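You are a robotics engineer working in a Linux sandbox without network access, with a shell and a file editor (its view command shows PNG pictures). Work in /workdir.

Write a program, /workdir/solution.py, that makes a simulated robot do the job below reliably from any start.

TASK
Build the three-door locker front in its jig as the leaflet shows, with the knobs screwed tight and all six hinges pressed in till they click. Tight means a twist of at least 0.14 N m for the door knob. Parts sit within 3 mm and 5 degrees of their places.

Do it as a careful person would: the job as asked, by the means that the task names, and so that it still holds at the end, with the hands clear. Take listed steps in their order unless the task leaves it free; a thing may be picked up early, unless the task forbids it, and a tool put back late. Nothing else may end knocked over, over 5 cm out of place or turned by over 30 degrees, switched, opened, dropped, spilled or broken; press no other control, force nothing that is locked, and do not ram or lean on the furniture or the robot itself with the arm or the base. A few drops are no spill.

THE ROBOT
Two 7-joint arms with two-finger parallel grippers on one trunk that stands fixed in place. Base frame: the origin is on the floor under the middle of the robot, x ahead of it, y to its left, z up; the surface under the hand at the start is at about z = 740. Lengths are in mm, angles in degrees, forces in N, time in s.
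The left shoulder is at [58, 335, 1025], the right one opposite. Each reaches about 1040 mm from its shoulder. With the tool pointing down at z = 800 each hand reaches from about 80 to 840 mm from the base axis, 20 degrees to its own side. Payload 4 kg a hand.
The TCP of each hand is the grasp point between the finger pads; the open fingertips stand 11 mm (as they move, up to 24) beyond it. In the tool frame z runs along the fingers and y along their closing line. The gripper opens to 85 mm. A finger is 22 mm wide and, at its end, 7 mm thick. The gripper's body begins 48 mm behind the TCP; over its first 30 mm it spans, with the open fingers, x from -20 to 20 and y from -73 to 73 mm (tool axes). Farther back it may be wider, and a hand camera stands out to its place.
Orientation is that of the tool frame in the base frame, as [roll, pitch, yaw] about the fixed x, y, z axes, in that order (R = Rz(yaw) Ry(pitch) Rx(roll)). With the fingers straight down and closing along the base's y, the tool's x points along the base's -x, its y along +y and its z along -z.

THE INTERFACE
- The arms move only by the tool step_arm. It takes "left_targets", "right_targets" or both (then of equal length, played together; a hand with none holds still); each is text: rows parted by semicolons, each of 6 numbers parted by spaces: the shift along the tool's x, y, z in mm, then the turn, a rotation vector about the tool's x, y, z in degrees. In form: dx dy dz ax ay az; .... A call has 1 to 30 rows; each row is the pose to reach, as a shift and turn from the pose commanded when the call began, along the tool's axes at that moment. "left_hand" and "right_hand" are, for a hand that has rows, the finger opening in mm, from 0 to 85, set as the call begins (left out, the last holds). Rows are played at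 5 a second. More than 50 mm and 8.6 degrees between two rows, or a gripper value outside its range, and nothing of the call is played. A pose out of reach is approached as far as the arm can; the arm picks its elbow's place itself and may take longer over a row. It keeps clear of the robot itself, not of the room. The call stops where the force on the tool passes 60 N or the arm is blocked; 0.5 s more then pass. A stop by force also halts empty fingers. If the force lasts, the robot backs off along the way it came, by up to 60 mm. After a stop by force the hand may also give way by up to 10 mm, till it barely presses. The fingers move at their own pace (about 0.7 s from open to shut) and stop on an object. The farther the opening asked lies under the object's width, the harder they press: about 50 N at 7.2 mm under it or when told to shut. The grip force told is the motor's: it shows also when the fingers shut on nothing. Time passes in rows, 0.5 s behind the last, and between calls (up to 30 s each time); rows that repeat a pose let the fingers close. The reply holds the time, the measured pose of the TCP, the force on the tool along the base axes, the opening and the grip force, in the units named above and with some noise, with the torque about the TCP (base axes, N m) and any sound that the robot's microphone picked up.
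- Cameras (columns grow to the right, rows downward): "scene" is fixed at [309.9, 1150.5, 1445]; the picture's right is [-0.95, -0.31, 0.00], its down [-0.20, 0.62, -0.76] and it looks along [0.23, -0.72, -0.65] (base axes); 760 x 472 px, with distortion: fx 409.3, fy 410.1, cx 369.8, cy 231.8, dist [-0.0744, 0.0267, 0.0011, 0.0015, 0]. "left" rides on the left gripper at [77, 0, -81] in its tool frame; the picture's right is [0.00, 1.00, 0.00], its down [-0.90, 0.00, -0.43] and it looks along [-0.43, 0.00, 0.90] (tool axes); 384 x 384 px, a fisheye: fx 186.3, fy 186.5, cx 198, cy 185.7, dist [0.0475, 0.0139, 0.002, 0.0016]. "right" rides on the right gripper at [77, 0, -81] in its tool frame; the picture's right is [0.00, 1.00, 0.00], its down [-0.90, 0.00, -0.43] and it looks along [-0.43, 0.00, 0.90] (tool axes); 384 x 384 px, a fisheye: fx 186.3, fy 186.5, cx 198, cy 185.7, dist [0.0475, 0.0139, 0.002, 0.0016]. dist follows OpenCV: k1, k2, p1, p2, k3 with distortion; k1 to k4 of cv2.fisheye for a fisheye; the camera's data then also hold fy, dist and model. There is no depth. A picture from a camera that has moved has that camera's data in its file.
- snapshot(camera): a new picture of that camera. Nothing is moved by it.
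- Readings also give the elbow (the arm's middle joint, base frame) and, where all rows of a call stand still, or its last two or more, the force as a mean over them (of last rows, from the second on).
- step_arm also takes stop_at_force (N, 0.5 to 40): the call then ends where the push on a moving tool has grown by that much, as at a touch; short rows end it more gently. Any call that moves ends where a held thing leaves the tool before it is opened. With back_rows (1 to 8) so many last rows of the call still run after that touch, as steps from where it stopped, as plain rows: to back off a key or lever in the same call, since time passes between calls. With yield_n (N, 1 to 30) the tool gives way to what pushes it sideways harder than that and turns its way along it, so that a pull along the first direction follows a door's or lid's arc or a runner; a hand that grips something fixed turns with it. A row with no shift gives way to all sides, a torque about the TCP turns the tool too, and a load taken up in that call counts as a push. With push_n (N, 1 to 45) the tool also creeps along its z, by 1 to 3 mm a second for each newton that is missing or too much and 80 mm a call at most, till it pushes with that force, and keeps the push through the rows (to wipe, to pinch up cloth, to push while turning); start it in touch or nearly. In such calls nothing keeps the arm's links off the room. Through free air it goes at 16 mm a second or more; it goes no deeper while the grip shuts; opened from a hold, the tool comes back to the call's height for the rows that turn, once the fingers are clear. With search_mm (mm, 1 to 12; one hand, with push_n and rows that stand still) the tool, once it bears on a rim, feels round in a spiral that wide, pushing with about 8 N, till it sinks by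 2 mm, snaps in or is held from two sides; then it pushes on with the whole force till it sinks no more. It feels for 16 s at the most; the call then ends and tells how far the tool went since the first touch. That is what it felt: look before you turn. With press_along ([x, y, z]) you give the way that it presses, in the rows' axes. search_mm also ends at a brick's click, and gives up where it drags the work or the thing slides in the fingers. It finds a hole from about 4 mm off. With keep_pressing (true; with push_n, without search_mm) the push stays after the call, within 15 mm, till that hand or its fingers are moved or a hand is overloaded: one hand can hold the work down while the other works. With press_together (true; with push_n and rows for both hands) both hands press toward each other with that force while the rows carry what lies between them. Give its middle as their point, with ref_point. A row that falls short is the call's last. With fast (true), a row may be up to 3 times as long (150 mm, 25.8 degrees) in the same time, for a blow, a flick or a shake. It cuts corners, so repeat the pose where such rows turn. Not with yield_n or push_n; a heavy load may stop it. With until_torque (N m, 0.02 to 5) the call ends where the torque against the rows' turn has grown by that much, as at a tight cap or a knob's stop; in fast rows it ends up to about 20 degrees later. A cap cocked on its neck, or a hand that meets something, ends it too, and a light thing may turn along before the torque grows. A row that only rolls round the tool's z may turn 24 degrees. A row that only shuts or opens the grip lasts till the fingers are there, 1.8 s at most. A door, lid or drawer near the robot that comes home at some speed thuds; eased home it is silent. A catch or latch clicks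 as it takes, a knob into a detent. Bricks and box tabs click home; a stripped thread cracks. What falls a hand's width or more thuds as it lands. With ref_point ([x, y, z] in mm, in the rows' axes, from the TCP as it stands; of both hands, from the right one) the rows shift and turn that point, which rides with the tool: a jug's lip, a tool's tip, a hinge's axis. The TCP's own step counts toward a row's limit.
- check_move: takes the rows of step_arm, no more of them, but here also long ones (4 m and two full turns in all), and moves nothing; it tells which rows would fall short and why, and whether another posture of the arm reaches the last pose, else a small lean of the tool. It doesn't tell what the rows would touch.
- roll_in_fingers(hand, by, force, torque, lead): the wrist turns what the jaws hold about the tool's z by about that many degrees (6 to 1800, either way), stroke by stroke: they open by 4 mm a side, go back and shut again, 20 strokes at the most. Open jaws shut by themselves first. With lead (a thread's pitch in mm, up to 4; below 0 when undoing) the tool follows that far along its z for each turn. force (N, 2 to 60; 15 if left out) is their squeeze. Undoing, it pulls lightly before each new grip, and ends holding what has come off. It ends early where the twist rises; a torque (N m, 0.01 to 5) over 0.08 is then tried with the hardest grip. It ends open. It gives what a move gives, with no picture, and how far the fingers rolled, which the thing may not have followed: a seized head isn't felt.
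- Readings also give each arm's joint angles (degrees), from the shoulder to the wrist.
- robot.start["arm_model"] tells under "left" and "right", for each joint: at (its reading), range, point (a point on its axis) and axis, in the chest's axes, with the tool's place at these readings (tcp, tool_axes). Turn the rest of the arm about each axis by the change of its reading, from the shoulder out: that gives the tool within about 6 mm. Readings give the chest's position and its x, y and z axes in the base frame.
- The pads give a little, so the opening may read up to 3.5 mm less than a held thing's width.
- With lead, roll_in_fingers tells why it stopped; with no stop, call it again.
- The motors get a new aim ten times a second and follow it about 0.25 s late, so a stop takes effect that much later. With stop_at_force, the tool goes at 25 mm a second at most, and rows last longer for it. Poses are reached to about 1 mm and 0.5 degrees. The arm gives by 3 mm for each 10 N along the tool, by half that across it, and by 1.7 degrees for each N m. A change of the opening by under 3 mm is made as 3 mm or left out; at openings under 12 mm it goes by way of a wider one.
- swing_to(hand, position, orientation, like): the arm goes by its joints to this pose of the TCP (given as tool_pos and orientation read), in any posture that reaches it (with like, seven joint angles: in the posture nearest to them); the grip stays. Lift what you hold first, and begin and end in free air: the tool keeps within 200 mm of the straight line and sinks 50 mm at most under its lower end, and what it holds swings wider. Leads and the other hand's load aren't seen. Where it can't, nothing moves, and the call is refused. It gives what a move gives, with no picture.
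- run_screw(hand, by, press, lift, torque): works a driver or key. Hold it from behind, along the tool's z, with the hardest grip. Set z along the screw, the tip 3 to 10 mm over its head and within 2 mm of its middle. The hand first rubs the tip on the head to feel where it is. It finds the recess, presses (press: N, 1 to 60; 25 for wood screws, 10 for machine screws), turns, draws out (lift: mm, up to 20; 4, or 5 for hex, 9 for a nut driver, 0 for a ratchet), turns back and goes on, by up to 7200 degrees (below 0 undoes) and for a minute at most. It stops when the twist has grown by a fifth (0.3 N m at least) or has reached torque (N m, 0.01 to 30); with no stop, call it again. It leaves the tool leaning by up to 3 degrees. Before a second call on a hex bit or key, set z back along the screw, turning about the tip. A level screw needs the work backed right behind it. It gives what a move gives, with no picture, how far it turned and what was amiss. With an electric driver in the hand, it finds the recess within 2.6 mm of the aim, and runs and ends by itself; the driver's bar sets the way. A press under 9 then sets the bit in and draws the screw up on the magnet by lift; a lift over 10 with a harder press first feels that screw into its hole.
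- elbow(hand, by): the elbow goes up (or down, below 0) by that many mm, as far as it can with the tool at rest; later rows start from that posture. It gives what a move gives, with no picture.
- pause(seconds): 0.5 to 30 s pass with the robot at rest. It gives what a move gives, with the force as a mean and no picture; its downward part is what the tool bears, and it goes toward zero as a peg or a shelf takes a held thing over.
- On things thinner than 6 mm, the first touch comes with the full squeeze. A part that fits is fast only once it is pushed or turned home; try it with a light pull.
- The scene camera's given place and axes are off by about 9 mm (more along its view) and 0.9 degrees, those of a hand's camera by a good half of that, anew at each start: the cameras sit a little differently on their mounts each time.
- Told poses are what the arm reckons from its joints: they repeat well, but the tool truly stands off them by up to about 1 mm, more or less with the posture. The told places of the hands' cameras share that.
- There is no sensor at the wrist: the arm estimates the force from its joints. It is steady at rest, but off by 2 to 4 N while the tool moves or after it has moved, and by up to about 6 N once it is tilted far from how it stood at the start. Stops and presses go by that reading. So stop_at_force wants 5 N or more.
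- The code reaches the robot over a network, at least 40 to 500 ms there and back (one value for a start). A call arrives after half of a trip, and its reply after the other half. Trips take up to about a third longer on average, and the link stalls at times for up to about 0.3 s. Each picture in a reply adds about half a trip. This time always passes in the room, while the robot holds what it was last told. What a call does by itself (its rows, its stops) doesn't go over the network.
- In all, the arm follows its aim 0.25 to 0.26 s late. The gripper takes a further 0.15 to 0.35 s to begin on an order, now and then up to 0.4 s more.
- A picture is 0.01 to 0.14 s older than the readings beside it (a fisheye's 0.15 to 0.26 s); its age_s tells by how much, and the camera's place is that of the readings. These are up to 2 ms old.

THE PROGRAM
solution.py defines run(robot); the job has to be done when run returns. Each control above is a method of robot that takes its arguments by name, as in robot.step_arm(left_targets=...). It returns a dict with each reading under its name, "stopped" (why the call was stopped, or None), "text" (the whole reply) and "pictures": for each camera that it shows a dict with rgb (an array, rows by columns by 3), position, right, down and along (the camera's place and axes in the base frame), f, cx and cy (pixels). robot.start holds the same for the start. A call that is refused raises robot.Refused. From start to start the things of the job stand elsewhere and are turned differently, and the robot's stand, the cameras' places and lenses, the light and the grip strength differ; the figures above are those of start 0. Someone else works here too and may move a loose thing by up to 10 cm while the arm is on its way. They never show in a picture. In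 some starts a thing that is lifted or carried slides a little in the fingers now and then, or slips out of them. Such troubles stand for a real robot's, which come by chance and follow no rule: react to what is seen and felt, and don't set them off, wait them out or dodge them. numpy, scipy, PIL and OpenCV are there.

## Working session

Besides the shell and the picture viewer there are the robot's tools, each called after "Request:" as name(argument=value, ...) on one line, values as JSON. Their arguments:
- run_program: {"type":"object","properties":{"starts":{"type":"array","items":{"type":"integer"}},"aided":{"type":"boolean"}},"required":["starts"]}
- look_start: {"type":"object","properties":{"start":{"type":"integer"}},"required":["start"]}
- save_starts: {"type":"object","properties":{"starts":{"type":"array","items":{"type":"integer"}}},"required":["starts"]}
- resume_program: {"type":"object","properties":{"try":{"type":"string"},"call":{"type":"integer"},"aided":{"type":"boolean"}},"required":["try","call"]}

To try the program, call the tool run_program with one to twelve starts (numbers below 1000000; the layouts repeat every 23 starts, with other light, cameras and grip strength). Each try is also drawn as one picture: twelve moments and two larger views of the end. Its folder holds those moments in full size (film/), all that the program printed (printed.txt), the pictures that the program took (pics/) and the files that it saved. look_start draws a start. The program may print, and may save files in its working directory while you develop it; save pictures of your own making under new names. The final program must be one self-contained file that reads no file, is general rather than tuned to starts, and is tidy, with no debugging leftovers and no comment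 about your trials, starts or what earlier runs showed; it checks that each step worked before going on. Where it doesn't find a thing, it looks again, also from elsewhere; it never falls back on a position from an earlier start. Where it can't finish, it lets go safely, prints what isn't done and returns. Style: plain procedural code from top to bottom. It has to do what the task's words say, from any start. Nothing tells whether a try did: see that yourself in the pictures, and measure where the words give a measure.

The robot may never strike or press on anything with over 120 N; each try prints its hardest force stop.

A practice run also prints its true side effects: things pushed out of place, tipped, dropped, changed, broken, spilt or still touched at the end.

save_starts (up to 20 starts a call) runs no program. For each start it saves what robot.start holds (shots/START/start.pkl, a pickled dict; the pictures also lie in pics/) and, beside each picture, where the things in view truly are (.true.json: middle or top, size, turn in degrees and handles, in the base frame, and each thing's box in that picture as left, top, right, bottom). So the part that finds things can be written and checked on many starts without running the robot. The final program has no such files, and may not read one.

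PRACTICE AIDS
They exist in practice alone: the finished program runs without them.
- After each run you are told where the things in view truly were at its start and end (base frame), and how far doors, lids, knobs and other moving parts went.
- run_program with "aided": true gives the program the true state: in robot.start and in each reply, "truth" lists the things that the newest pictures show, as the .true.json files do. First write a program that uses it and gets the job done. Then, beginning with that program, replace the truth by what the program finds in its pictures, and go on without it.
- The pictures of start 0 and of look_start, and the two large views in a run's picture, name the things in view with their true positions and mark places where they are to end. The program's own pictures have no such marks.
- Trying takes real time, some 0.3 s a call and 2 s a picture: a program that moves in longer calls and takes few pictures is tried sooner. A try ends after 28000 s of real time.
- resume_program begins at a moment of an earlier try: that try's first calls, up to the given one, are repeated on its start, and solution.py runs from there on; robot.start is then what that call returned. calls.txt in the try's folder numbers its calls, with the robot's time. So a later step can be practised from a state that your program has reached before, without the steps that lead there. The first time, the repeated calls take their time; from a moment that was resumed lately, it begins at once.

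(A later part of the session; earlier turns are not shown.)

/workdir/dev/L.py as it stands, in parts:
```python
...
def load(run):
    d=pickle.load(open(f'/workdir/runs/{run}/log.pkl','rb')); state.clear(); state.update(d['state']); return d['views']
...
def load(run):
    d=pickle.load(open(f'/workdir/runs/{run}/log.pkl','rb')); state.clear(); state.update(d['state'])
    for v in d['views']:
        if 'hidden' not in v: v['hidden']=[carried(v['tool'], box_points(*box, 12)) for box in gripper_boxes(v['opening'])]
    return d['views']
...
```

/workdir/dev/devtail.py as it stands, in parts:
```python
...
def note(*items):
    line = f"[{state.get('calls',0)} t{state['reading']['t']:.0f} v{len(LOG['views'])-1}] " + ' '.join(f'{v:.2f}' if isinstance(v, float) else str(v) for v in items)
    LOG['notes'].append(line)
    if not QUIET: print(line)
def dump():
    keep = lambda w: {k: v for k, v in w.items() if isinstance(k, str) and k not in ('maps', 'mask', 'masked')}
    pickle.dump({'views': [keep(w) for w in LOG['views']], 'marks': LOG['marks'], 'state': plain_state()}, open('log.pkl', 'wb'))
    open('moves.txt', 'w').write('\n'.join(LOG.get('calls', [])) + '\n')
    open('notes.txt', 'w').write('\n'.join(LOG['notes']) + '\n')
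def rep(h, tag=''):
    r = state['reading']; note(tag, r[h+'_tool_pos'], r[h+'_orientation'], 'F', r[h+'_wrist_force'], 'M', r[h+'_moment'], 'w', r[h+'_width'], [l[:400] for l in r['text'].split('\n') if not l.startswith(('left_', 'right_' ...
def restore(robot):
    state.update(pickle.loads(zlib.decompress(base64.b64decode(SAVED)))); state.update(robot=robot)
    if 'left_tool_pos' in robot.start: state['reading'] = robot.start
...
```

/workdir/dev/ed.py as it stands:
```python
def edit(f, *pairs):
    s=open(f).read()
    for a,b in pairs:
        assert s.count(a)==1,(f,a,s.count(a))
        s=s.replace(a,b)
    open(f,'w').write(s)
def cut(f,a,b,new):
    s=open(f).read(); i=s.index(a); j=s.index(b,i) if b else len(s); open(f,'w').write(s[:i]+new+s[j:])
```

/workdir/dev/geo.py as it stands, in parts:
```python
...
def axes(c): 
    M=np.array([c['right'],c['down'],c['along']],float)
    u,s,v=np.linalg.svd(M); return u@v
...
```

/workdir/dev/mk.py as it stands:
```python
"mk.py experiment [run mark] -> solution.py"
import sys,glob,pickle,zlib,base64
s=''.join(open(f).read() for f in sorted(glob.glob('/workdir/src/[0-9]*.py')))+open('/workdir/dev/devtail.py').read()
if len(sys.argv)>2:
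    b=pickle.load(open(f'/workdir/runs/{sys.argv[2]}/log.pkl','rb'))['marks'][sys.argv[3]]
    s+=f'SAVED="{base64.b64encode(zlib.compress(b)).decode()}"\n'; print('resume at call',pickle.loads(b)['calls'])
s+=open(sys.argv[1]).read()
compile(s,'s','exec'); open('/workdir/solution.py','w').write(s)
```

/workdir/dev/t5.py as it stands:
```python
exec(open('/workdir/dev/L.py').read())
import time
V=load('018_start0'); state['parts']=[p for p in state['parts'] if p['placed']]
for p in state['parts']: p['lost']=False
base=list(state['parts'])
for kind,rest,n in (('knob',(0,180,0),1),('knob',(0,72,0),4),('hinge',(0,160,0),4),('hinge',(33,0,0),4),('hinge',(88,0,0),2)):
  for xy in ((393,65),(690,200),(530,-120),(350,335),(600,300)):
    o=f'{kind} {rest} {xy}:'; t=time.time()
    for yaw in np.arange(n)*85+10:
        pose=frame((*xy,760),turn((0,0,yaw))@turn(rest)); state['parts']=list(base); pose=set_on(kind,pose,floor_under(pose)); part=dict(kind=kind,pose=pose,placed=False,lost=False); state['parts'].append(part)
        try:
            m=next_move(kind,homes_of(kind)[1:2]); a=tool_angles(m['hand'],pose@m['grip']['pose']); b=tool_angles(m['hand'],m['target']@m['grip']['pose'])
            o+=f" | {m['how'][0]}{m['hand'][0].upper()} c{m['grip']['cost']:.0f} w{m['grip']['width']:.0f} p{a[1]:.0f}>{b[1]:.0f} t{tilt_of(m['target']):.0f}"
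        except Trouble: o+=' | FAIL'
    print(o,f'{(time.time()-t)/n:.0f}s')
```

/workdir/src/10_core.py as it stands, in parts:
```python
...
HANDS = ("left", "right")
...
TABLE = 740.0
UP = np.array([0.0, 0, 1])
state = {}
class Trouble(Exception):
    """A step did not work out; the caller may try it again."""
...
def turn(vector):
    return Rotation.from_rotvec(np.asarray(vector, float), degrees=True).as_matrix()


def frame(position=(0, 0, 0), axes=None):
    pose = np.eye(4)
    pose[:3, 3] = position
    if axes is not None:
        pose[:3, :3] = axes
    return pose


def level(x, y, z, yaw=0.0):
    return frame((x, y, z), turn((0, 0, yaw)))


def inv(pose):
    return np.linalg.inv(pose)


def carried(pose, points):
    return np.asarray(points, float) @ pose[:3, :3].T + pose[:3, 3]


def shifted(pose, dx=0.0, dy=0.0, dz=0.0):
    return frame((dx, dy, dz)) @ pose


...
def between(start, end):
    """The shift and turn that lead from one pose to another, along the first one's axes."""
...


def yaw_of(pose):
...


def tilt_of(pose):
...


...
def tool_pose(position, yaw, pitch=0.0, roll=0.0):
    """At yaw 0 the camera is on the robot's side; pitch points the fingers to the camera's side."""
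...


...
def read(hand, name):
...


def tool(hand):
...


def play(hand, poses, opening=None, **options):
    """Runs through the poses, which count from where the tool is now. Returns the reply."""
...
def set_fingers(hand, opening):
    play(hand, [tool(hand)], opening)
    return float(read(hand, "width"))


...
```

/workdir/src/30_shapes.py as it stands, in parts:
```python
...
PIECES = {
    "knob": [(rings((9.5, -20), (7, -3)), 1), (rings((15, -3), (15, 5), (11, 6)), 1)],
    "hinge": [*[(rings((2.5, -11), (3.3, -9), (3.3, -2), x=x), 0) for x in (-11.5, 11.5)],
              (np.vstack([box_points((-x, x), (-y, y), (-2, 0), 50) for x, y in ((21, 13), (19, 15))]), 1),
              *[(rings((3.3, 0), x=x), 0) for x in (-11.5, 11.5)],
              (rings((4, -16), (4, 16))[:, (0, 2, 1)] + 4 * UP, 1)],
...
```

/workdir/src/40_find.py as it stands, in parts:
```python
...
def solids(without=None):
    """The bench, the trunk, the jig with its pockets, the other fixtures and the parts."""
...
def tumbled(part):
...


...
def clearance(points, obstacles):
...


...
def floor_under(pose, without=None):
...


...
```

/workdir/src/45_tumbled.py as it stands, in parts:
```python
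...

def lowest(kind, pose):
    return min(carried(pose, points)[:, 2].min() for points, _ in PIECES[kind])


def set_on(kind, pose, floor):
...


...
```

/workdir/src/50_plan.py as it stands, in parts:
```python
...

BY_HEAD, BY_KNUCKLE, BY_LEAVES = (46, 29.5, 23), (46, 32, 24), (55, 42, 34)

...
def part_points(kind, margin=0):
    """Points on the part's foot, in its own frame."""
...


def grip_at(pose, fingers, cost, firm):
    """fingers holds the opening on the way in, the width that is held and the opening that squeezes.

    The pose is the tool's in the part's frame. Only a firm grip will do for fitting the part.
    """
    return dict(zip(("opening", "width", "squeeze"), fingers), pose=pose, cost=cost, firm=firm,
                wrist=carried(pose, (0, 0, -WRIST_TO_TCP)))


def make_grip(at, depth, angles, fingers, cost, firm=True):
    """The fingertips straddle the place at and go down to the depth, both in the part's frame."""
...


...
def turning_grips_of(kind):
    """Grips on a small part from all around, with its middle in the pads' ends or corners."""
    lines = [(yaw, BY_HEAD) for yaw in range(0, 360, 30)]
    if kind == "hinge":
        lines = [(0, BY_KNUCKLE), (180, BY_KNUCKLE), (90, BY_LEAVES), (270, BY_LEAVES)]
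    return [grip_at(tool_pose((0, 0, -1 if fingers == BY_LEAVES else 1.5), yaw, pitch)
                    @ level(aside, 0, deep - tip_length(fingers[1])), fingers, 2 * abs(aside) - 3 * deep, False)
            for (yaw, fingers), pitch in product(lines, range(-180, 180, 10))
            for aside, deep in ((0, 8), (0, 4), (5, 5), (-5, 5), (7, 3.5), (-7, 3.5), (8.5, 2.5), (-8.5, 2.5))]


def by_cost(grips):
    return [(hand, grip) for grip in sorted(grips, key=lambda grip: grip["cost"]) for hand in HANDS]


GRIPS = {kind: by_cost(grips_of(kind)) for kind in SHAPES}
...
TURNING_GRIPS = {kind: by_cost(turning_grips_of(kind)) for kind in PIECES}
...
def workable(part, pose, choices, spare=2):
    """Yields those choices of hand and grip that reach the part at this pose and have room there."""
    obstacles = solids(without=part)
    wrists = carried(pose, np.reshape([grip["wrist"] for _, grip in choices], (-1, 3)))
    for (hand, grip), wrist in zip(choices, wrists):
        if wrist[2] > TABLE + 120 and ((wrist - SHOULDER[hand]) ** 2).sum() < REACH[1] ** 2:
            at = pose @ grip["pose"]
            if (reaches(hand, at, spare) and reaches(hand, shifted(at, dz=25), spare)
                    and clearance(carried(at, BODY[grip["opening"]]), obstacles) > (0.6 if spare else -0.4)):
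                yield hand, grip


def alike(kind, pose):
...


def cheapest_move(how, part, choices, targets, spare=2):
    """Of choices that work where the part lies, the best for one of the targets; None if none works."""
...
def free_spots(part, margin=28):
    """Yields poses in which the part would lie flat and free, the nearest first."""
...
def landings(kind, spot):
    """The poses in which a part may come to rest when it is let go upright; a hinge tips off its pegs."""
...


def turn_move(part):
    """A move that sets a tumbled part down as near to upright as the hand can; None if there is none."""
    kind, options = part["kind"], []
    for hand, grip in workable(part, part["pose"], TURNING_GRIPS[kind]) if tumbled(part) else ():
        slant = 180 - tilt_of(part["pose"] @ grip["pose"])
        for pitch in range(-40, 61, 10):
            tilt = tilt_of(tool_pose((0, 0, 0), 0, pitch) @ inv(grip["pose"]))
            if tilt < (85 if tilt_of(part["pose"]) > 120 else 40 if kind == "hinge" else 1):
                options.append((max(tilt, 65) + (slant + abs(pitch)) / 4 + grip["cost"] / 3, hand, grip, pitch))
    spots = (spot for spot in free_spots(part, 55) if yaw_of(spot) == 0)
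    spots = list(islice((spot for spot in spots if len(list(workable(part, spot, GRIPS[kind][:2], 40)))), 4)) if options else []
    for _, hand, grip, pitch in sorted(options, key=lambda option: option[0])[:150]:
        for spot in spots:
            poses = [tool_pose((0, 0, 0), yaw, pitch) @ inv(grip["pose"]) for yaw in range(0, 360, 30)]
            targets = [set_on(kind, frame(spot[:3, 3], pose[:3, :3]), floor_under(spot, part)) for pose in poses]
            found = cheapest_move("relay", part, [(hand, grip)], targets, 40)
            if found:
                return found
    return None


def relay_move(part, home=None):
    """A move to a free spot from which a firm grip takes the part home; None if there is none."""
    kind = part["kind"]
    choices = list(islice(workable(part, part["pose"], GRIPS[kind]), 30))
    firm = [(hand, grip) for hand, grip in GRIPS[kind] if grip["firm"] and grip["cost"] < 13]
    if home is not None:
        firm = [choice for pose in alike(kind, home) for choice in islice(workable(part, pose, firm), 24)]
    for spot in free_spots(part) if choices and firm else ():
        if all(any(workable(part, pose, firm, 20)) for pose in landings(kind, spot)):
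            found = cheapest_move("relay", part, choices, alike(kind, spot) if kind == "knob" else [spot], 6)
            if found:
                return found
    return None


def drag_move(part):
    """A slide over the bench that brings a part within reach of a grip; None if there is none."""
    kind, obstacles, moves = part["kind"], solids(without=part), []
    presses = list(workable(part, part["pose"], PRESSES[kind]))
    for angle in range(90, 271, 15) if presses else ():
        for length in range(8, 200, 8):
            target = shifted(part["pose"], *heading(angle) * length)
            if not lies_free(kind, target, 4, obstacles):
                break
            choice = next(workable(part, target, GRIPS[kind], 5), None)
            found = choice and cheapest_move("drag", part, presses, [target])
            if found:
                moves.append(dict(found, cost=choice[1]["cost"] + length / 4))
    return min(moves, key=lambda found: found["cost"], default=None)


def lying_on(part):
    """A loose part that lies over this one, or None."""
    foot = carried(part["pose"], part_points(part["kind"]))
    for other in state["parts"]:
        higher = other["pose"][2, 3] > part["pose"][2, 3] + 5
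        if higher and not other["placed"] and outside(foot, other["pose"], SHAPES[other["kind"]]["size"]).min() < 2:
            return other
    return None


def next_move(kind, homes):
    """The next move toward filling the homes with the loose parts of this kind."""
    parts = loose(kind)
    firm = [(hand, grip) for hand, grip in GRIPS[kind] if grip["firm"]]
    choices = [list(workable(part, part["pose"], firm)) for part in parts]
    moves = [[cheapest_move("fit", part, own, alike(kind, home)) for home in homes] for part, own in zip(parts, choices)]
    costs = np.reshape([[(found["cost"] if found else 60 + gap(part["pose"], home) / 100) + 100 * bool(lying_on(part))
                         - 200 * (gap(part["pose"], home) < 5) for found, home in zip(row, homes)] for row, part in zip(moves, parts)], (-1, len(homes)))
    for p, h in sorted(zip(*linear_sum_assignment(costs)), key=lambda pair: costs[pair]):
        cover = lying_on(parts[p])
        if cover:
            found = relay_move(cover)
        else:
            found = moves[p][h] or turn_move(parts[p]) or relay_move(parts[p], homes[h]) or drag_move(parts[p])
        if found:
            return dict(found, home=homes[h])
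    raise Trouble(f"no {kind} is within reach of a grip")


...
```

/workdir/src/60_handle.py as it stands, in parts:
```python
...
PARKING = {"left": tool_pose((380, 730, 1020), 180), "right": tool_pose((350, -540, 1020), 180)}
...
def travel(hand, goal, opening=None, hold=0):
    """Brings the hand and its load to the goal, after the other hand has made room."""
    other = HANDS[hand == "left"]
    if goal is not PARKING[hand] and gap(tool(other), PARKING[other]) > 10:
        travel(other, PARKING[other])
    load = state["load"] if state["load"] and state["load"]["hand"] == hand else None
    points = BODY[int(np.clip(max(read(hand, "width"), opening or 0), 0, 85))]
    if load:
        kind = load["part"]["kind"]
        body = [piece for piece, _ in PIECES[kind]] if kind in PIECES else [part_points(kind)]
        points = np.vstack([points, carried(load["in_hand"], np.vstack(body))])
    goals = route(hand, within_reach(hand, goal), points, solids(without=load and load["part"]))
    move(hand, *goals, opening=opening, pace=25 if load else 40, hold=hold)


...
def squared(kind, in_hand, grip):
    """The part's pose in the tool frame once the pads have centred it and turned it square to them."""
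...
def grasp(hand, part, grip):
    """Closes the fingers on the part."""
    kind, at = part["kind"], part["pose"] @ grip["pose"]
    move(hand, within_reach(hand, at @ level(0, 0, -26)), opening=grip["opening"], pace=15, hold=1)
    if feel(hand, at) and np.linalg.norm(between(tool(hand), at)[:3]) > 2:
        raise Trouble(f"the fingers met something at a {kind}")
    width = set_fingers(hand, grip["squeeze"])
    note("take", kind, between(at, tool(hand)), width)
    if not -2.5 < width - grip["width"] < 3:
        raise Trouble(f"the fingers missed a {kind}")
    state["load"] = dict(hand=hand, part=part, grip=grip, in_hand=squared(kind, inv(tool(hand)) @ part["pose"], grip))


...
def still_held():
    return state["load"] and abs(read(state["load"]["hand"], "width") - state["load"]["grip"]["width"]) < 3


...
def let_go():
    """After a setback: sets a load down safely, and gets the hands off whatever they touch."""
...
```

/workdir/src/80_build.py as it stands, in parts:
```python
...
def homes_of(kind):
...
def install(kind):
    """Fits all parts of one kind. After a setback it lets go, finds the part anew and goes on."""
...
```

```bash
cd /workdir; python3 - <<'E'
exec(open('dev/ed.py').read())
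cut('src/50_plan.py','def turn_move(','def drag_move(','''def relay_move(part, home=None):
    """A move to a free spot from which a firm grip takes the part home; None if there is none."""
    kind = part["kind"]
    choices = list(islice(workable(part, part["pose"], GRIPS[kind]), 30))
    if tumbled(part):
        steep = [(hand, grip) for hand, grip in TURNING_GRIPS[kind] if grip["pose"][2, 2] < -0.49]
        choices += workable(part, part["pose"], steep)
    firm = [(hand, grip) for hand, grip in GRIPS[kind] if grip["firm"] and grip["cost"] < 13]
    if home is not None:
        firm = [choice for pose in alike(kind, home) for choice in islice(workable(part, pose, firm), 24)]
    spots = (spot for spot in free_spots(part) if all(any(workable(part, pose, firm, 20)) for pose in landings(kind, spot)))
    for spot in islice(spots, 300) if choices and firm else ():
        found = cheapest_move("relay", part, choices, alike(kind, spot) if kind == "knob" else [spot], 6)
        if found:
            return found
    return None


def turnings(part, pose, spare=2):
    """Ways to turn a tumbled part at this pose toward upright: hand, grip and the pitch to set it down with."""
    ways, enough = [], 82 if tilt_of(pose) > 100 else 5
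    for hand, grip in workable(part, pose, TURNING_GRIPS[part["kind"]], spare):
        slant = 180 - tilt_of(pose @ grip["pose"])
        for pitch in range(-40, 61, 10):
            tilt = tilt_of(tool_pose((0, 0, 0), 0, pitch) @ inv(grip["pose"]))
            if tilt < enough:
                ways.append((max(tilt, 65) + (slant + abs(pitch) + grip["cost"]) / 4, hand, grip, pitch))
    return [way[1:] for way in sorted(ways, key=lambda way: way[0])]


def turn_move(part):
    """A move that turns a tumbled part, or brings it to where there is room for that; None if there is none."""
    if not tumbled(part):
        return None
    kind, pose = part["kind"], part["pose"]
    spots = (spot for spot in free_spots(part, 50) if yaw_of(spot) == 0 and any(workable(part, spot, GRIPS[kind][:2], 30)))
    spots = list(islice(spots, 0, 24, 3))

    def set_down(spot, axes):
        return [set_on(kind, frame(spot[:3, 3], turn((0, 0, yaw)) @ axes[:3, :3]), floor_under(spot, part))
                for yaw in range(0, 360, 30)]

    for (hand, grip, pitch), spot in product(turnings(part, pose)[:30], spots):
        targets = set_down(spot, tool_pose((0, 0, 0), 0, pitch) @ inv(grip["pose"]))
        found = cheapest_move("relay", part, [(hand, grip)], targets, 25)
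        if found:
            return found
    choices = sorted(workable(part, pose, TURNING_GRIPS[kind]), key=lambda choice: (pose @ choice[1]["pose"])[2, 2])[:40]
    for target in [target for spot in spots for target in set_down(spot, pose)] if choices else ():
        found = cheapest_move("relay", part, choices, [target], 10)
        if found and len(turnings(part, target, 25)) > 1:
            return found
    return None


''')
edit('src/50_plan.py',('moves[p][h] or turn_move(parts[p]) or relay_move(parts[p], homes[h]) or','moves[p][h] or relay_move(parts[p], homes[h]) or turn_move(parts[p]) or'),
('wrist[2] > TABLE + 120','wrist[2] > TABLE + 150'),
('''fingers, 2 * abs(aside) - 3 * deep, False)''','''(fingers[1] + wider, *fingers[1:]),
                    60 + 2 * abs(aside) - 3 * deep - wider, False)'''),
('''            for (yaw, fingers), pitch in product(lines, range(-180, 180, 10))
            for aside, deep in ((0, 8), (0, 4), (5, 5), (-5, 5), (7, 3.5), (-7, 3.5), (8.5, 2.5), (-8.5, 2.5))]''',
'''            for (yaw, fingers), pitch in product(lines, range(-180, 180, 10))
            for aside, deep, wider in ((0, 8, 14), (0, 3.5, 14), (0, 3.5, 7), (5, 5, 14), (-5, 5, 14), (8.5, 2.5, 14), (-8.5, 2.5, 14))]'''),
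('BY_HEAD, BY_KNUCKLE, BY_LEAVES = (46, 29.5, 23)','BY_HEAD, BY_KNUCKLE, BY_LEAVES = (46, 30, 23)'))
E
sed -i "s/next_move(kind,homes_of(kind)\[1:2\]); a=/next_move(kind,homes_of(kind)[1:2]); a=/" dev/t5.py; python3 dev/t5.py
```

```text
knob (0, 180, 0) (393, 65): | rL c56 w30 p60>-40 t80 1s
knob (0, 180, 0) (690, 200): | rL c41 w30 p0>0 t180 2s
knob (0, 180, 0) (530, -120): | rR c36 w30 p0>0 t180 2s
knob (0, 180, 0) (350, 335): | rR c56 w30 p60>-40 t80 1s
knob (0, 180, 0) (600, 300): | rR c56 w30 p70>-40 t70 1s
knob (0, 72, 0) (393, 65): | rL c22 w30 p42>-30 t0 | rL c36 w30 p22>-50 t0 | rR c22 w30 p32>-40 t0 | rL c36 w30 p-12>60 t0 0s
knob (0, 72, 0) (690, 200): | rL c22 w30 p-12>60 t0 | rL c42 w30 p-12>60 t0 | rR c22 w30 p-32>40 t0 | rL c42 w30 p-12>60 t0 0s
knob (0, 72, 0) (530, -120): | rR c36 w30 p-12>60 t0 | rL c22 w30 p42>-30 t0 | rR c36 w30 p22>-50 t0 | rR c22 w30 p52>-20 t0 0s
knob (0, 72, 0) (350, 335): | rL c22 w30 p-12>60 t0 | rL c22 w30 p42>-30 t0 | rR c22 w30 p-22>50 t0 | rL c22 w30 p32>-40 t0 0s
knob (0, 72, 0) (600, 300): | rL c22 w30 p-12>60 t0 | rL c22 w30 p-42>30 t0 | rL c41 w30 p22>-50 t0 | rL c22 w30 p-42>30 t0 0s
hinge (0, 160, 0) (393, 65): | rL c56 w32 p50>-40 t70 | rL c42 w32 p0>0 t160 | rR c56 w32 p-40>60 t60 | rL c42 w32 p10>10 t160 3s
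hinge (0, 160, 0) (690, 200): | rL c41 w32 p-0>-0 t160 | FAIL | rR c56 w32 p-30>60 t70 | FAIL 3s
hinge (0, 160, 0) (530, -120): | FAIL | rR c56 w32 p50>-40 t70 | FAIL | rR c56 w32 p50>-40 t70 3s
hinge (0, 160, 0) (350, 335): | rL c56 w32 p-30>60 t70 | rL c56 w32 p60>-40 t60 | rR c56 w32 p-30>60 t70 | rL c56 w32 p60>-40 t60 2s
hinge (0, 160, 0) (600, 300): | rL c56 w32 p-30>60 t70 | rL c56 w32 p60>-40 t60 | rR c56 w32 p60>-40 t60 | rL c56 w32 p60>-40 t60 2s
hinge (33, 0, 0) (393, 65): | fL c19 w42 p-18>15 t0 | fL c4 w42 p-33>0 t0 | fL c19 w42 p18>-15 t0 | fR c12 w42 p41>8 t0 0s
hinge (33, 0, 0) (690, 200): | FAIL | rL c36 w42 p-13>20 t0 | FAIL | fL c12 w42 p25>-8 t0 1s
hinge (33, 0, 0) (530, -120): | fR c12 w42 p41>8 t0 | fR c19 w42 p-18>15 t0 | fL c4 w42 p33>0 t0 | fL c19 w42 p18>-15 t0 0s
hinge (33, 0, 0) (350, 335): | fL c4 w42 p-33>0 t0 | fL c4 w42 p-33>0 t0 | fL c4 w42 p-33>0 t0 | fR c12 w42 p-25>8 t0 0s
hinge (33, 0, 0) (600, 300): | fL c4 w42 p-33>0 t0 | fL c12 w42 p-25>8 t0 | fL c4 w42 p33>0 t0 | fL c19 w42 p18>-15 t0 0s
hinge (88, 0, 0) (393, 65): | rL c22 w42 p2>2 t88 | rL c36 w42 p48>-40 t0 3s
hinge (88, 0, 0) (690, 200): | FAIL | rL c22 w42 p2>2 t88 2s
hinge (88, 0, 0) (530, -120): | rR c36 w42 p48>-40 t0 | rR c22 w42 p2>2 t88 3s
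hinge (88, 0, 0) (350, 335): | rL c36 w42 p-38>50 t0 | rL c41 w42 p-28>60 t0 0s
hinge (88, 0, 0) (600, 300): | rL c36 w42 p58>-30 t0 | rL c41 w42 p-28>60 t0 0s
```

```bash
cd /workdir; cat > dev/t6.py <<'E'
exec(open('/workdir/dev/L.py').read())
import time
V=load('018_start0'); state['parts']=[p for p in state['parts'] if p['placed']]
base=list(state['parts']); rng=np.random.default_rng(0); J=state['jig']
for kind,rest in (('knob',(0,180,0)),('knob',(0,72,0)),('knob',(0,0,0)),('hinge',(0,160,0)),('hinge',(33,0,0))):
    o=f'{kind} {rest}:'; t=time.time()
    for side in ((-1,0),(1,0),(0,-1)):
      for _ in range(7):
        side=np.array(side,float); p=side*(127.5,355)+(side==0)*rng.uniform(-1,1,2)*(110,300)
        state['parts']=list(base); R=turn((0,0,rng.uniform(0,360)))@turn(rest); obs=solids()
        for d in range(0,60):
            pose=set_on(kind,frame(carried(J,(*(p+side*d),0)),R),TABLE)
            if clearance(carried(pose,np.vstack([q for q,_ in PIECES[kind]]))+0.1*UP,obs)>0: break
        pose=shifted(pose,*side*rng.uniform(0,6))
        part=dict(kind=kind,pose=pose,placed=False,lost=False); state['parts'].append(part)
        try: m=next_move(kind,homes_of(kind)[1:2]); o+=f" {m['how'][0]}{tilt_of(m['target']):.0f}"
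        except Trouble: o+=' FAIL'
      o+=' |'
    print(o,f'{(time.time()-t)/21:.0f}s')
E
python3 dev/t6.py
```

```text
knob (0, 180, 0): r180 r80 r180 r180 r180 r180 r180 | r180 r180 r180 r180 r180 r180 r180 | r180 r180 r180 r180 r180 r180 r180 | 2s
knob (0, 72, 0): r0 r0 r0 r0 r0 r0 r0 | r0 r72 r0 r72 r0 r0 r0 | r0 r0 r0 r0 r0 r0 r0 | 0s
knob (0, 0, 0): f0 f0 f0 f0 f0 f0 f0 | f0 f0 f0 f0 f0 f0 f0 | r0 f0 f0 f0 f0 f0 r0 | 0s
hinge (0, 160, 0): r160 FAIL FAIL r60 FAIL FAIL r70 | r160 FAIL FAIL FAIL FAIL r160 r160 | r80 FAIL r70 r60 r70 FAIL r70 | 2s
hinge (33, 0, 0): f0 r0 f0 FAIL f0 f0 f0 | FAIL FAIL f0 f0 f0 FAIL f0 | f0 f0 f0 f0 f0 f0 FAIL | 1s
```

```bash
cd /workdir; python3 - <<'E'
exec(open('dev/ed.py').read())
edit('src/50_plan.py',
('''    choices = sorted(workable(part, pose, TURNING_GRIPS[kind]), key=lambda choice: (pose @ choice[1]["pose"])[2, 2])[:40]
''','''    choices = list(islice(workable(part, pose, by_cost(pinches_of(part))), 40))
'''),
('''def by_cost(grips):''','''def pinches_of(part):
    """Grips from straight above across a small part as it lies; it may shift as the fingers close."""
    pose, grips = part["pose"], []
    body = carried(pose, body_of(part["kind"]))
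    for yaw, x, depth, wider in product(range(0, 360, 15), (0, -5, 5), (1.5, 4), (12, 6)):
        base = level(*pose[:2, 3], body[:, 2].min(), yaw)
        across = carried(inv(base), body)[:, 1]
        fingers = (int(np.ptp(across) + wider), np.ptp(across), 0)
        pinch = make_grip((x, across.min() + fingers[1] / 2), depth, (0,), fingers, 0)["pose"]
        grips.append(dict(grip_at(inv(pose) @ base @ pinch, fingers, fingers[1] + abs(x) + depth - wider, False), give=22))
    return grips


def by_cost(grips):'''),
('''pose=pose, cost=cost, firm=firm,
''','''pose=pose, cost=cost, firm=firm, give=3,
'''))
edit('src/45_tumbled.py',('''def lowest(kind, pose):
    return min(carried(pose, points)[:, 2].min() for points, _ in PIECES[kind])
''','''def body_of(kind):
    return np.vstack([points for points, _ in PIECES[kind]])


def lowest(kind, pose):
    return carried(pose, body_of(kind))[:, 2].min()
'''))
edit('src/60_handle.py',
('''        body = [piece for piece, _ in PIECES[kind]] if kind in PIECES else [part_points(kind)]
        points = np.vstack([points, carried(load["in_hand"], np.vstack(body))])
''','''        points = np.vstack([points, carried(load["in_hand"], body_of(kind) if kind in PIECES else part_points(kind))])
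'''),
('''    width = set_fingers(hand, grip["squeeze"])
    note("take", kind, between(at, tool(hand)), width)
    if not -2.5 < width - grip["width"] < 3:
        raise Trouble(f"the fingers missed a {kind}")
    state["load"] = dict(hand=hand, part=part, grip=grip, in_hand=squared(kind, inv(tool(hand)) @ part["pose"], grip))
''','''    set_fingers(hand, grip["squeeze"])
    note("take", kind, between(at, tool(hand)), read(hand, "width"))
    state["load"] = dict(hand=hand, part=part, grip=grip, in_hand=squared(kind, inv(tool(hand)) @ part["pose"], grip))
    if not still_held():
        raise Trouble(f"the fingers missed a {kind}")
'''),
('''    return state["load"] and abs(read(state["load"]["hand"], "width") - state["load"]["grip"]["width"]) < 3
''','''    load = state["load"]
    return load and -load["grip"]["give"] < read(load["hand"], "width") - load["grip"]["width"] < 3
'''))
edit('src/10_core.py',('''    play(hand, [tool(hand)], opening)
    return float(read(hand, "width"))
''','''    play(hand, [tool(hand)], opening)
'''))
E
python3 dev/t6.py
cat > dev/e9.py <<'E'
QUIET=True
def run(robot):
    restore(robot)
    for p in state['parts']: p['lost']=False
    try:
        let_go()
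        rep('right','unwound'); note(read('right','joint angles'))
        global screw_tight
        install('knob'); install('hinge')
        let_go()
        for hand in HANDS: travel(hand, PARKING[hand])
    except Trouble as t: print('STOP',t)
    finally: dump()
E
python3 dev/mk.py dev/e9.py 017_start0 door0; tail -4 runs/018_start0/calls.txt | cut -c1-100
```

```text
knob (0, 180, 0): r180 r80 r180 r180 r180 r180 r180 | r180 r180 r180 r180 r180 r180 r180 | r180 r180 r180 r180 r180 r180 r180 | 1s
knob (0, 72, 0): r0 r0 r0 r0 r0 r0 r0 | r0 r72 r0 r72 r0 r0 r0 | r0 r0 r0 r0 r0 r0 r0 | 0s
knob (0, 0, 0): f0 f0 f0 f0 f0 f0 f0 | f0 f0 f0 f0 f0 f0 f0 | r0 f0 f0 f0 f0 f0 r0 | 0s
hinge (0, 160, 0): r160 r160 r160 r60 r160 r160 r70 | r160 r160 r160 r160 r160 r160 r160 | r80 r160 r70 r60 r70 r160 r70 | 3s
hinge (33, 0, 0): f0 r0 f0 r33 f0 f0 f0 | r33 r33 f0 f0 f0 r33 f0 | f0 f0 f0 f0 f0 f0 r33 | 1s
resume at call 228
349 609.3 s step_arm
350 610.5 s step_arm
351 611.9 s step_arm
352 613.2 s step_arm
```

```bash
cd /workdir; sed -i "s/for p in state\['parts'\]: p\['lost'\]=False/for p in state['parts']: p['lost']=not p['placed'] and not (p['kind']=='hinge' and p['pose'][1,3]>-170)/; s/        global screw_tight//; s/        install('knob'); install('hinge')/        state['parts'].sort(key=lambda p:p['kind']!='hinge'); find_lost_parts(); mark('found'); install('knob'); install('hinge')/" dev/e9.py; python3 dev/mk.py dev/e9.py 017_start0 door0
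```

```text
resume at call 228
```

Request:
resume_program(try="018_start0", call=348)

```text
start 0: the program ran to its end; ended at 2231 s after 589 calls; force stops 0; side effects: none; picture: runs/019_start0/film.png
truly, at the start (base frame, mm): plain rail middle [321.0, 298.0, 749.0], turned -90.0 degrees; drilled rail middle [397.0, 233.0, 749.0], turned -90.0 degrees; stile middle [732.0, 708.0, 749.0], turned -174.0 degrees; stile middle [711.0, 468.0, 749.0], turned 10.0 degrees; stile middle [720.0, 168.0, 749.0], turned -18.0 degrees; stile middle [886.0, -20.0, 749.0], turned 89.0 degrees; locker door middle [380.0, 738.0, 777.0], turned -88.0 degrees; locker door middle [570.0, 738.0, 777.0], turned -93.0 degrees; locker door middle [540.0, -218.0, 777.0], turned -88.0 degrees; door knob middle [766.0, -160.0, 753.0], turned -52.0 degrees; door knob middle [762.0, -97.0, 753.0], turned -121.0 degrees; door knob middle [662.0, -323.0, 753.0], turned -86.0 degrees; knock-in hinge middle [325.0, -156.0, 755.0], turned -90.0 degrees; knock-in hinge middle [325.0, -218.0, 755.0], turned -90.0 degrees; knock-in hinge middle [325.0, -280.0, 755.0], turned -90.0 degrees; knock-in hinge middle [399.0, -156.0, 755.0], turned -90.0 degrees
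truly, at the end (base frame, mm): plain rail middle [456.0, 260.0, 758.0], turned -90.0 degrees; drilled rail middle [643.0, 260.0, 758.0], turned -90.0 degrees; stile middle [550.0, -34.0, 758.0], turned 90.0 degrees; stile middle [549.0, 554.0, 758.0], turned 90.0 degrees; stile middle [550.0, 358.0, 758.0], turned -90.0 degrees; stile middle [550.0, 162.0, 758.0], turned 90.0 degrees; locker door middle [550.0, 260.0, 763.0], turned -90.0 degrees; locker door middle [550.0, 457.0, 763.0], turned -90.0 degrees; locker door middle [550.0, 64.0, 764.0], turned -90.0 degrees; door knob middle [504.0, 260.0, 780.0], turned -58.0 degrees; door knob middle [504.0, 64.0, 780.0], turned 141.0 degrees; door knob middle [504.0, 457.0, 780.0], turned 92.0 degrees; knock-in hinge middle [625.0, 212.0, 768.0], turned -89.0 degrees; knock-in hinge middle [625.0, 308.0, 768.0], turned -90.0 degrees; knock-in hinge middle [638.0, 19.0, 777.0], turned -90.0 degrees; knock-in hinge middle [625.0, 112.0, 768.0], turned -89.0 degrees
Setback: the fingers missed a hinge.
Setback: a hinge does not click.
Setback: the place for a part is not to be seen.
Setback: the place for a part is not to be seen.
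Setback: the place for a part is not to be seen.
Setback: the place for a part is not to be seen.
Setback: the place for a part is not to be seen.
Setback: the place for a part is not to be seen.
Setback: the place for a part is not to be seen.
Setback: the place for a part is not to be seen.
Setback: the place for a part is not to be seen.
Setback: the place for a part is not to be seen.
Setback: the place for a part is not to be seen.
STOP 3 of the 6 hinges could not be fitted
```

```bash
cd /workdir; grep -vE " (roll|mark|stud|take) " runs/019_start0/notes.txt | cut -c1-135 | awk '/not to be seen/{n++} n<2' | sed 's/  */ /g'
```

```text
[232 t625 v-1] unwound [450.3, -335.4, 1079.3] [-179.9, 0.2, 0.0] F [-0.2, 1.2, -0.2] M [-0.11, -0.05, 0.04] w 80.60 []
[232 t625 v-1] [-6.9 11.3 -7.2 87.7 1.3 81.3 -0.5]
[241 t642 v3] edged [ 0.36 0.21 0.28 3.55 -0.34 -0.09] 0.92
[241 t642 v3] examined hinge [327.34 59.06] [321.21 79.56 750.93] 36.55 0.84
[251 t667 v7] examined hinge [393.34 59.06] [393.34 72.06 750.58] 33.00 0.56
[258 t682 v10] examined hinge [369.34 -12.94] [367.84 -4.44 747.76] 160.00 0.89
[266 t694 v14] examined hinge [ 282.34 -108.94] [ 279.84 -108.94 750.58] 33.00 0.54
[286 t726 v23] examined hinge [ 555.34 -114.94] [ 553.34 -111.94 747.76] 160.00 0.85
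[294 t739 v27] examined hinge [ 285.34 -111.94] [ 279.84 -109.94 750.58] 33.00 0.54
[300 t748 v30] examined hinge [435.34 -96.94] [464.34 -98.44 762. ] 0.00 0.08
[319 t782 v39] examined hinge [405.34 161.06] [397.84 156.06 747.76] 160.00 0.81
[329 t807 v43] examined knob [273.34 299.06] [242.84 289.56 755.22] 72.00 0.33
[335 t816 v46] examined knob [273.34 254.06] [240.34 236.06 755.22] 72.00 0.34
[341 t823 v49] examined knob [522.34 182.06] [556.34 142.06 787. ] 0.00 0.74
[363 t866 v59] examined knob [393.34 71.06] [392.84 66.56 746. ] 180.00 0.86
[373 t888 v63] examined knob [270.34 185.06] [242.34 169.06 755.22] 72.00 0.46
[379 t897 v66] examined knob [270.34 245.06] [241.34 228.06 755.22] 72.00 0.33
[385 t906 v69] examined knob [270.34 215.06] [243.84 201.06 755.22] 72.00 0.46
[406 t944 v78] examined knob [ 288.34 -108.94] [ 279.34 -110.44 755.22] 72.00 0.76
[406 t944 v78] step knob fit left 0 [556.34 142.06] [503.84 260.93] 0.00
[411 t955 v80] inspect knob [-1.58 1.02 0. 0. 0. 0. ] 0.80
[419 t969 v80] down [ 0.03 -0.38 9.7 -0.09 0.05 -0.26]
[420 t986 v80] search [-1.7 2.08 4.3 -0.72 -0.62 -1.06]
[427 t1168 v81] verify knob [-0.53 0.85 1.12 0. 0. -0. ] 0.99
[427 t1168 v81] step knob relay left 22 [ 279.34 -110.44] [ 351.34 -345.94] 0.00
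[429 t1172 v82] inspect knob [-0.95 -0.68 -2.94 -5.71 -0. 1.85] 0.81
[435 t1188 v82] laid [-0.1 -0.03 -4.92 0.14 -0.3 -0.15]
[447 t1208 v86] examined knob [ 354.34 -348.94] [ 353.34 -349.44 760. ] 0.00 0.85
[447 t1208 v86] step knob fit right 0 [ 353.34 -349.44] [504.38 64.93] 0.00
[451 t1214 v88] inspect knob [0.02 0.49 0. 0. 0. 0. ] 0.74
[459 t1230 v88] down [ 0.62 0.03 10.6 -0.1 -0.1 0.24]
[460 t1248 v88] search [ 1.67 1.38 3.51 -1. 0.2 -0.96]
[467 t1442 v89] verify knob [ 0.37 1.36 1.46 0. 0. -0. ] 0.99
[467 t1442 v89] step knob relay left 19.22 [392.84 66.56] [351.34 278.06] 180.00
[470 t1454 v90] inspect knob [ 1.65 1.51 0. -0. 0. -20. ] 0.88
[476 t1470 v90] laid [-0.78 -0.3 -0.3 -0.03 -0.14 0.2 ]
[486 t1481 v94] examined knob [354.34 278.06] [353.34 277.56 746. ] 180.00 0.84
[486 t1481 v94] step knob relay left 55.50 [353.34 277.56] [351.34 278.06] 80.00
[488 t1489 v95] inspect knob [-0.43 2.46 0. 0. 0. 4. ] 0.83
[494 t1505 v95] laid [ 0.08 1.43 -0.08 0.1 0. -0.01]
[504 t1518 v99] examined knob [351.34 293.06] [351.34 285.56 755.22] 72.00 0.78
[504 t1518 v99] step knob relay left 22 [351.34 285.56] [351.34 278.06] 0.00
[506 t1523 v100] inspect knob [-1.08 0. -3.33 -7.61 0. 2.47] 0.79
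[512 t1538 v100] laid [ 0.26 0.22 -5.2 -0.23 -0.1 -0.04]
[522 t1551 v104] examined knob [354.34 278.06] [354.34 277.56 760. ] 0.00 0.83
[522 t1551 v104] step knob fit left 0 [354.34 277.56] [503.31 456.93] 0.00
[526 t1556 v106] inspect knob [-1.23 -0.06 0. 0. 0. 0. ] 0.74
[535 t1572 v106] down [ 0.11 0.16 9.4 -0.1 -0.1 0.24]
[536 t1589 v106] search [ 0.57 0.73 3.8 -0.2 0.5 -0.56]
[543 t1771 v107] verify knob [-0.03 0.66 1.51 0. 0. -0. ] 0.99
[543 t1771 v107] step hinge fit left 0 [ 399.86 -155.77] [624.25 113.26] 0.00
[547 t1779 v109] inspect hinge [-1.1 1.1 0. 0. 0. -0.18] 0.81
[554 t1792 v110] load hinge [-0.74 0.16 -0.56 0.02 0.14 0.15] 0.65
[556 t1796 v110] down [-0.57 -0.15 -1.66 -0.08 0.14 -0.31]
[556 t1796 v110] askew -4.10 -4.41
[562 t1807 v110] pressed -1.80 -3.10 [-18.1 8.9 45.3] heard: snap
[566 t1811 v111] verify hinge [ 0.68 -0.48 0.09 0.6 0.62 3.77] 0.86
[566 t1811 v111] step hinge fit left 0 [ 324.19 -154.61] [623.98 213.26] 0.00
[570 t1817 v113] inspect hinge [ 0.8 0.07 0. 0. 0. -0.17] 0.95
[577 t1831 v114] load hinge [-0.67 0.07 -0.54 0.07 0.7 -0.07] 0.88
[579 t1834 v114] down [-0.22 -0.06 -1.36 0.07 -0.2 0.21]
[579 t1834 v114] askew -1.54 -1.32
[585 t1844 v114] pressed -1.60 -3.20 [-17.1 4.9 46. ] heard: snap
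[589 t1848 v115] verify hinge [ 0.34 -0.21 -0.01 0.33 0.57 2.06] 0.86
[589 t1848 v115] step hinge fit left 4 [321.21 79.56] [623.71 309.26] 0.00
[593 t1856 v117] inspect hinge [ 0.35 1.63 -1.21 0.01 1.19 1.61] 0.80
[600 t1870 v118] load hinge [-0.02 -0.62 1.15 -4.36 0.29 -0.26] 0.65
[604 t1875 v118] down [ 0.28 0.42 4.16 -0.01 0. -0.06]
[605 t1892 v118] search [ 0.93 1.15 0.46 -1.91 2.1 -0.53]
[605 t1892 v118] askew -1.07 -1.60
[610 t1903 v118] pressed -1.80 -3.00 [-17.3 0.4 44.6] heard: snap
[614 t1907 v119] verify hinge [ 0.29 -0.17 -0.51 0.79 1.17 0.41] 0.91
[614 t1907 v119] step hinge relay right 35.55 [ 553.34 -111.94] [321.34 278.06] 160.00
[617 t1920 v120] inspect hinge [-0. -0. -0. -0. 0. -0.] 0.83
[620 t1926 v120] SETBACK the fingers missed a hinge
[630 t1938 v124] examined hinge [ 564.34 -102.94] [ 562.84 -101.94 747.76] 160.00 0.82
[630 t1938 v124] step hinge relay left 55.50 [ 562.84 -101.94] [321.34 278.06] 70.00
[633 t1955 v125] inspect hinge [-1.44 0.95 0.52 -0. -0. 0. ] 0.79
[639 t1971 v125] laid [-3.02 0.42 0.87 -0.23 0. 0.41]
[649 t1984 v129] examined hinge [321.34 254.06] [320.84 253.06 752.58] 7.00 0.84
[649 t1984 v129] step hinge fit right 0 [320.84 253.06] [624.51 17.26] 0.00
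[654 t1998 v131] inspect hinge [ -4.76 0.14 -10.64 7. 0.05 -0.79] 0.71
[661 t2012 v132] load hinge [-2.34 0.7 0.76 0.14 5.29 0.48] 0.45
[663 t2016 v132] down [ 0.39 -0.09 -1.37 0.02 -0.41 0.05]
[663 t2016 v132] askew -0.23 -0.18
[669 t2029 v132] pressed 6.40 5.20 [-11.1 3.8 45.2] 
[675 t2040 v132] pressed 6.70 5.70 [-8.7 4.7 43.1] 
[681 t2050 v132] pressed 6.60 6.00 [-13.4 -9.7 49.2] 
[683 t2052 v132] SETBACK a hinge does not click
[695 t2073 v136] examined hinge [636.34 20.06] [637.34 19.06 778.58] 4.99 0.79
[695 t2073 v136] step hinge fit left 0 [637.34 19.06] [624.51 17.26] 0.00
[697 t2078 v137] SETBACK the place for a part is not to be seen
[707 t2089 v141] examined hinge [636.34 20.06] [637.34 19.06 778.58] 6.40 0.79
[707 t2089 v141] step hinge fit left 0 [637.34 19.06] [624.51 17.26] 0.00
```

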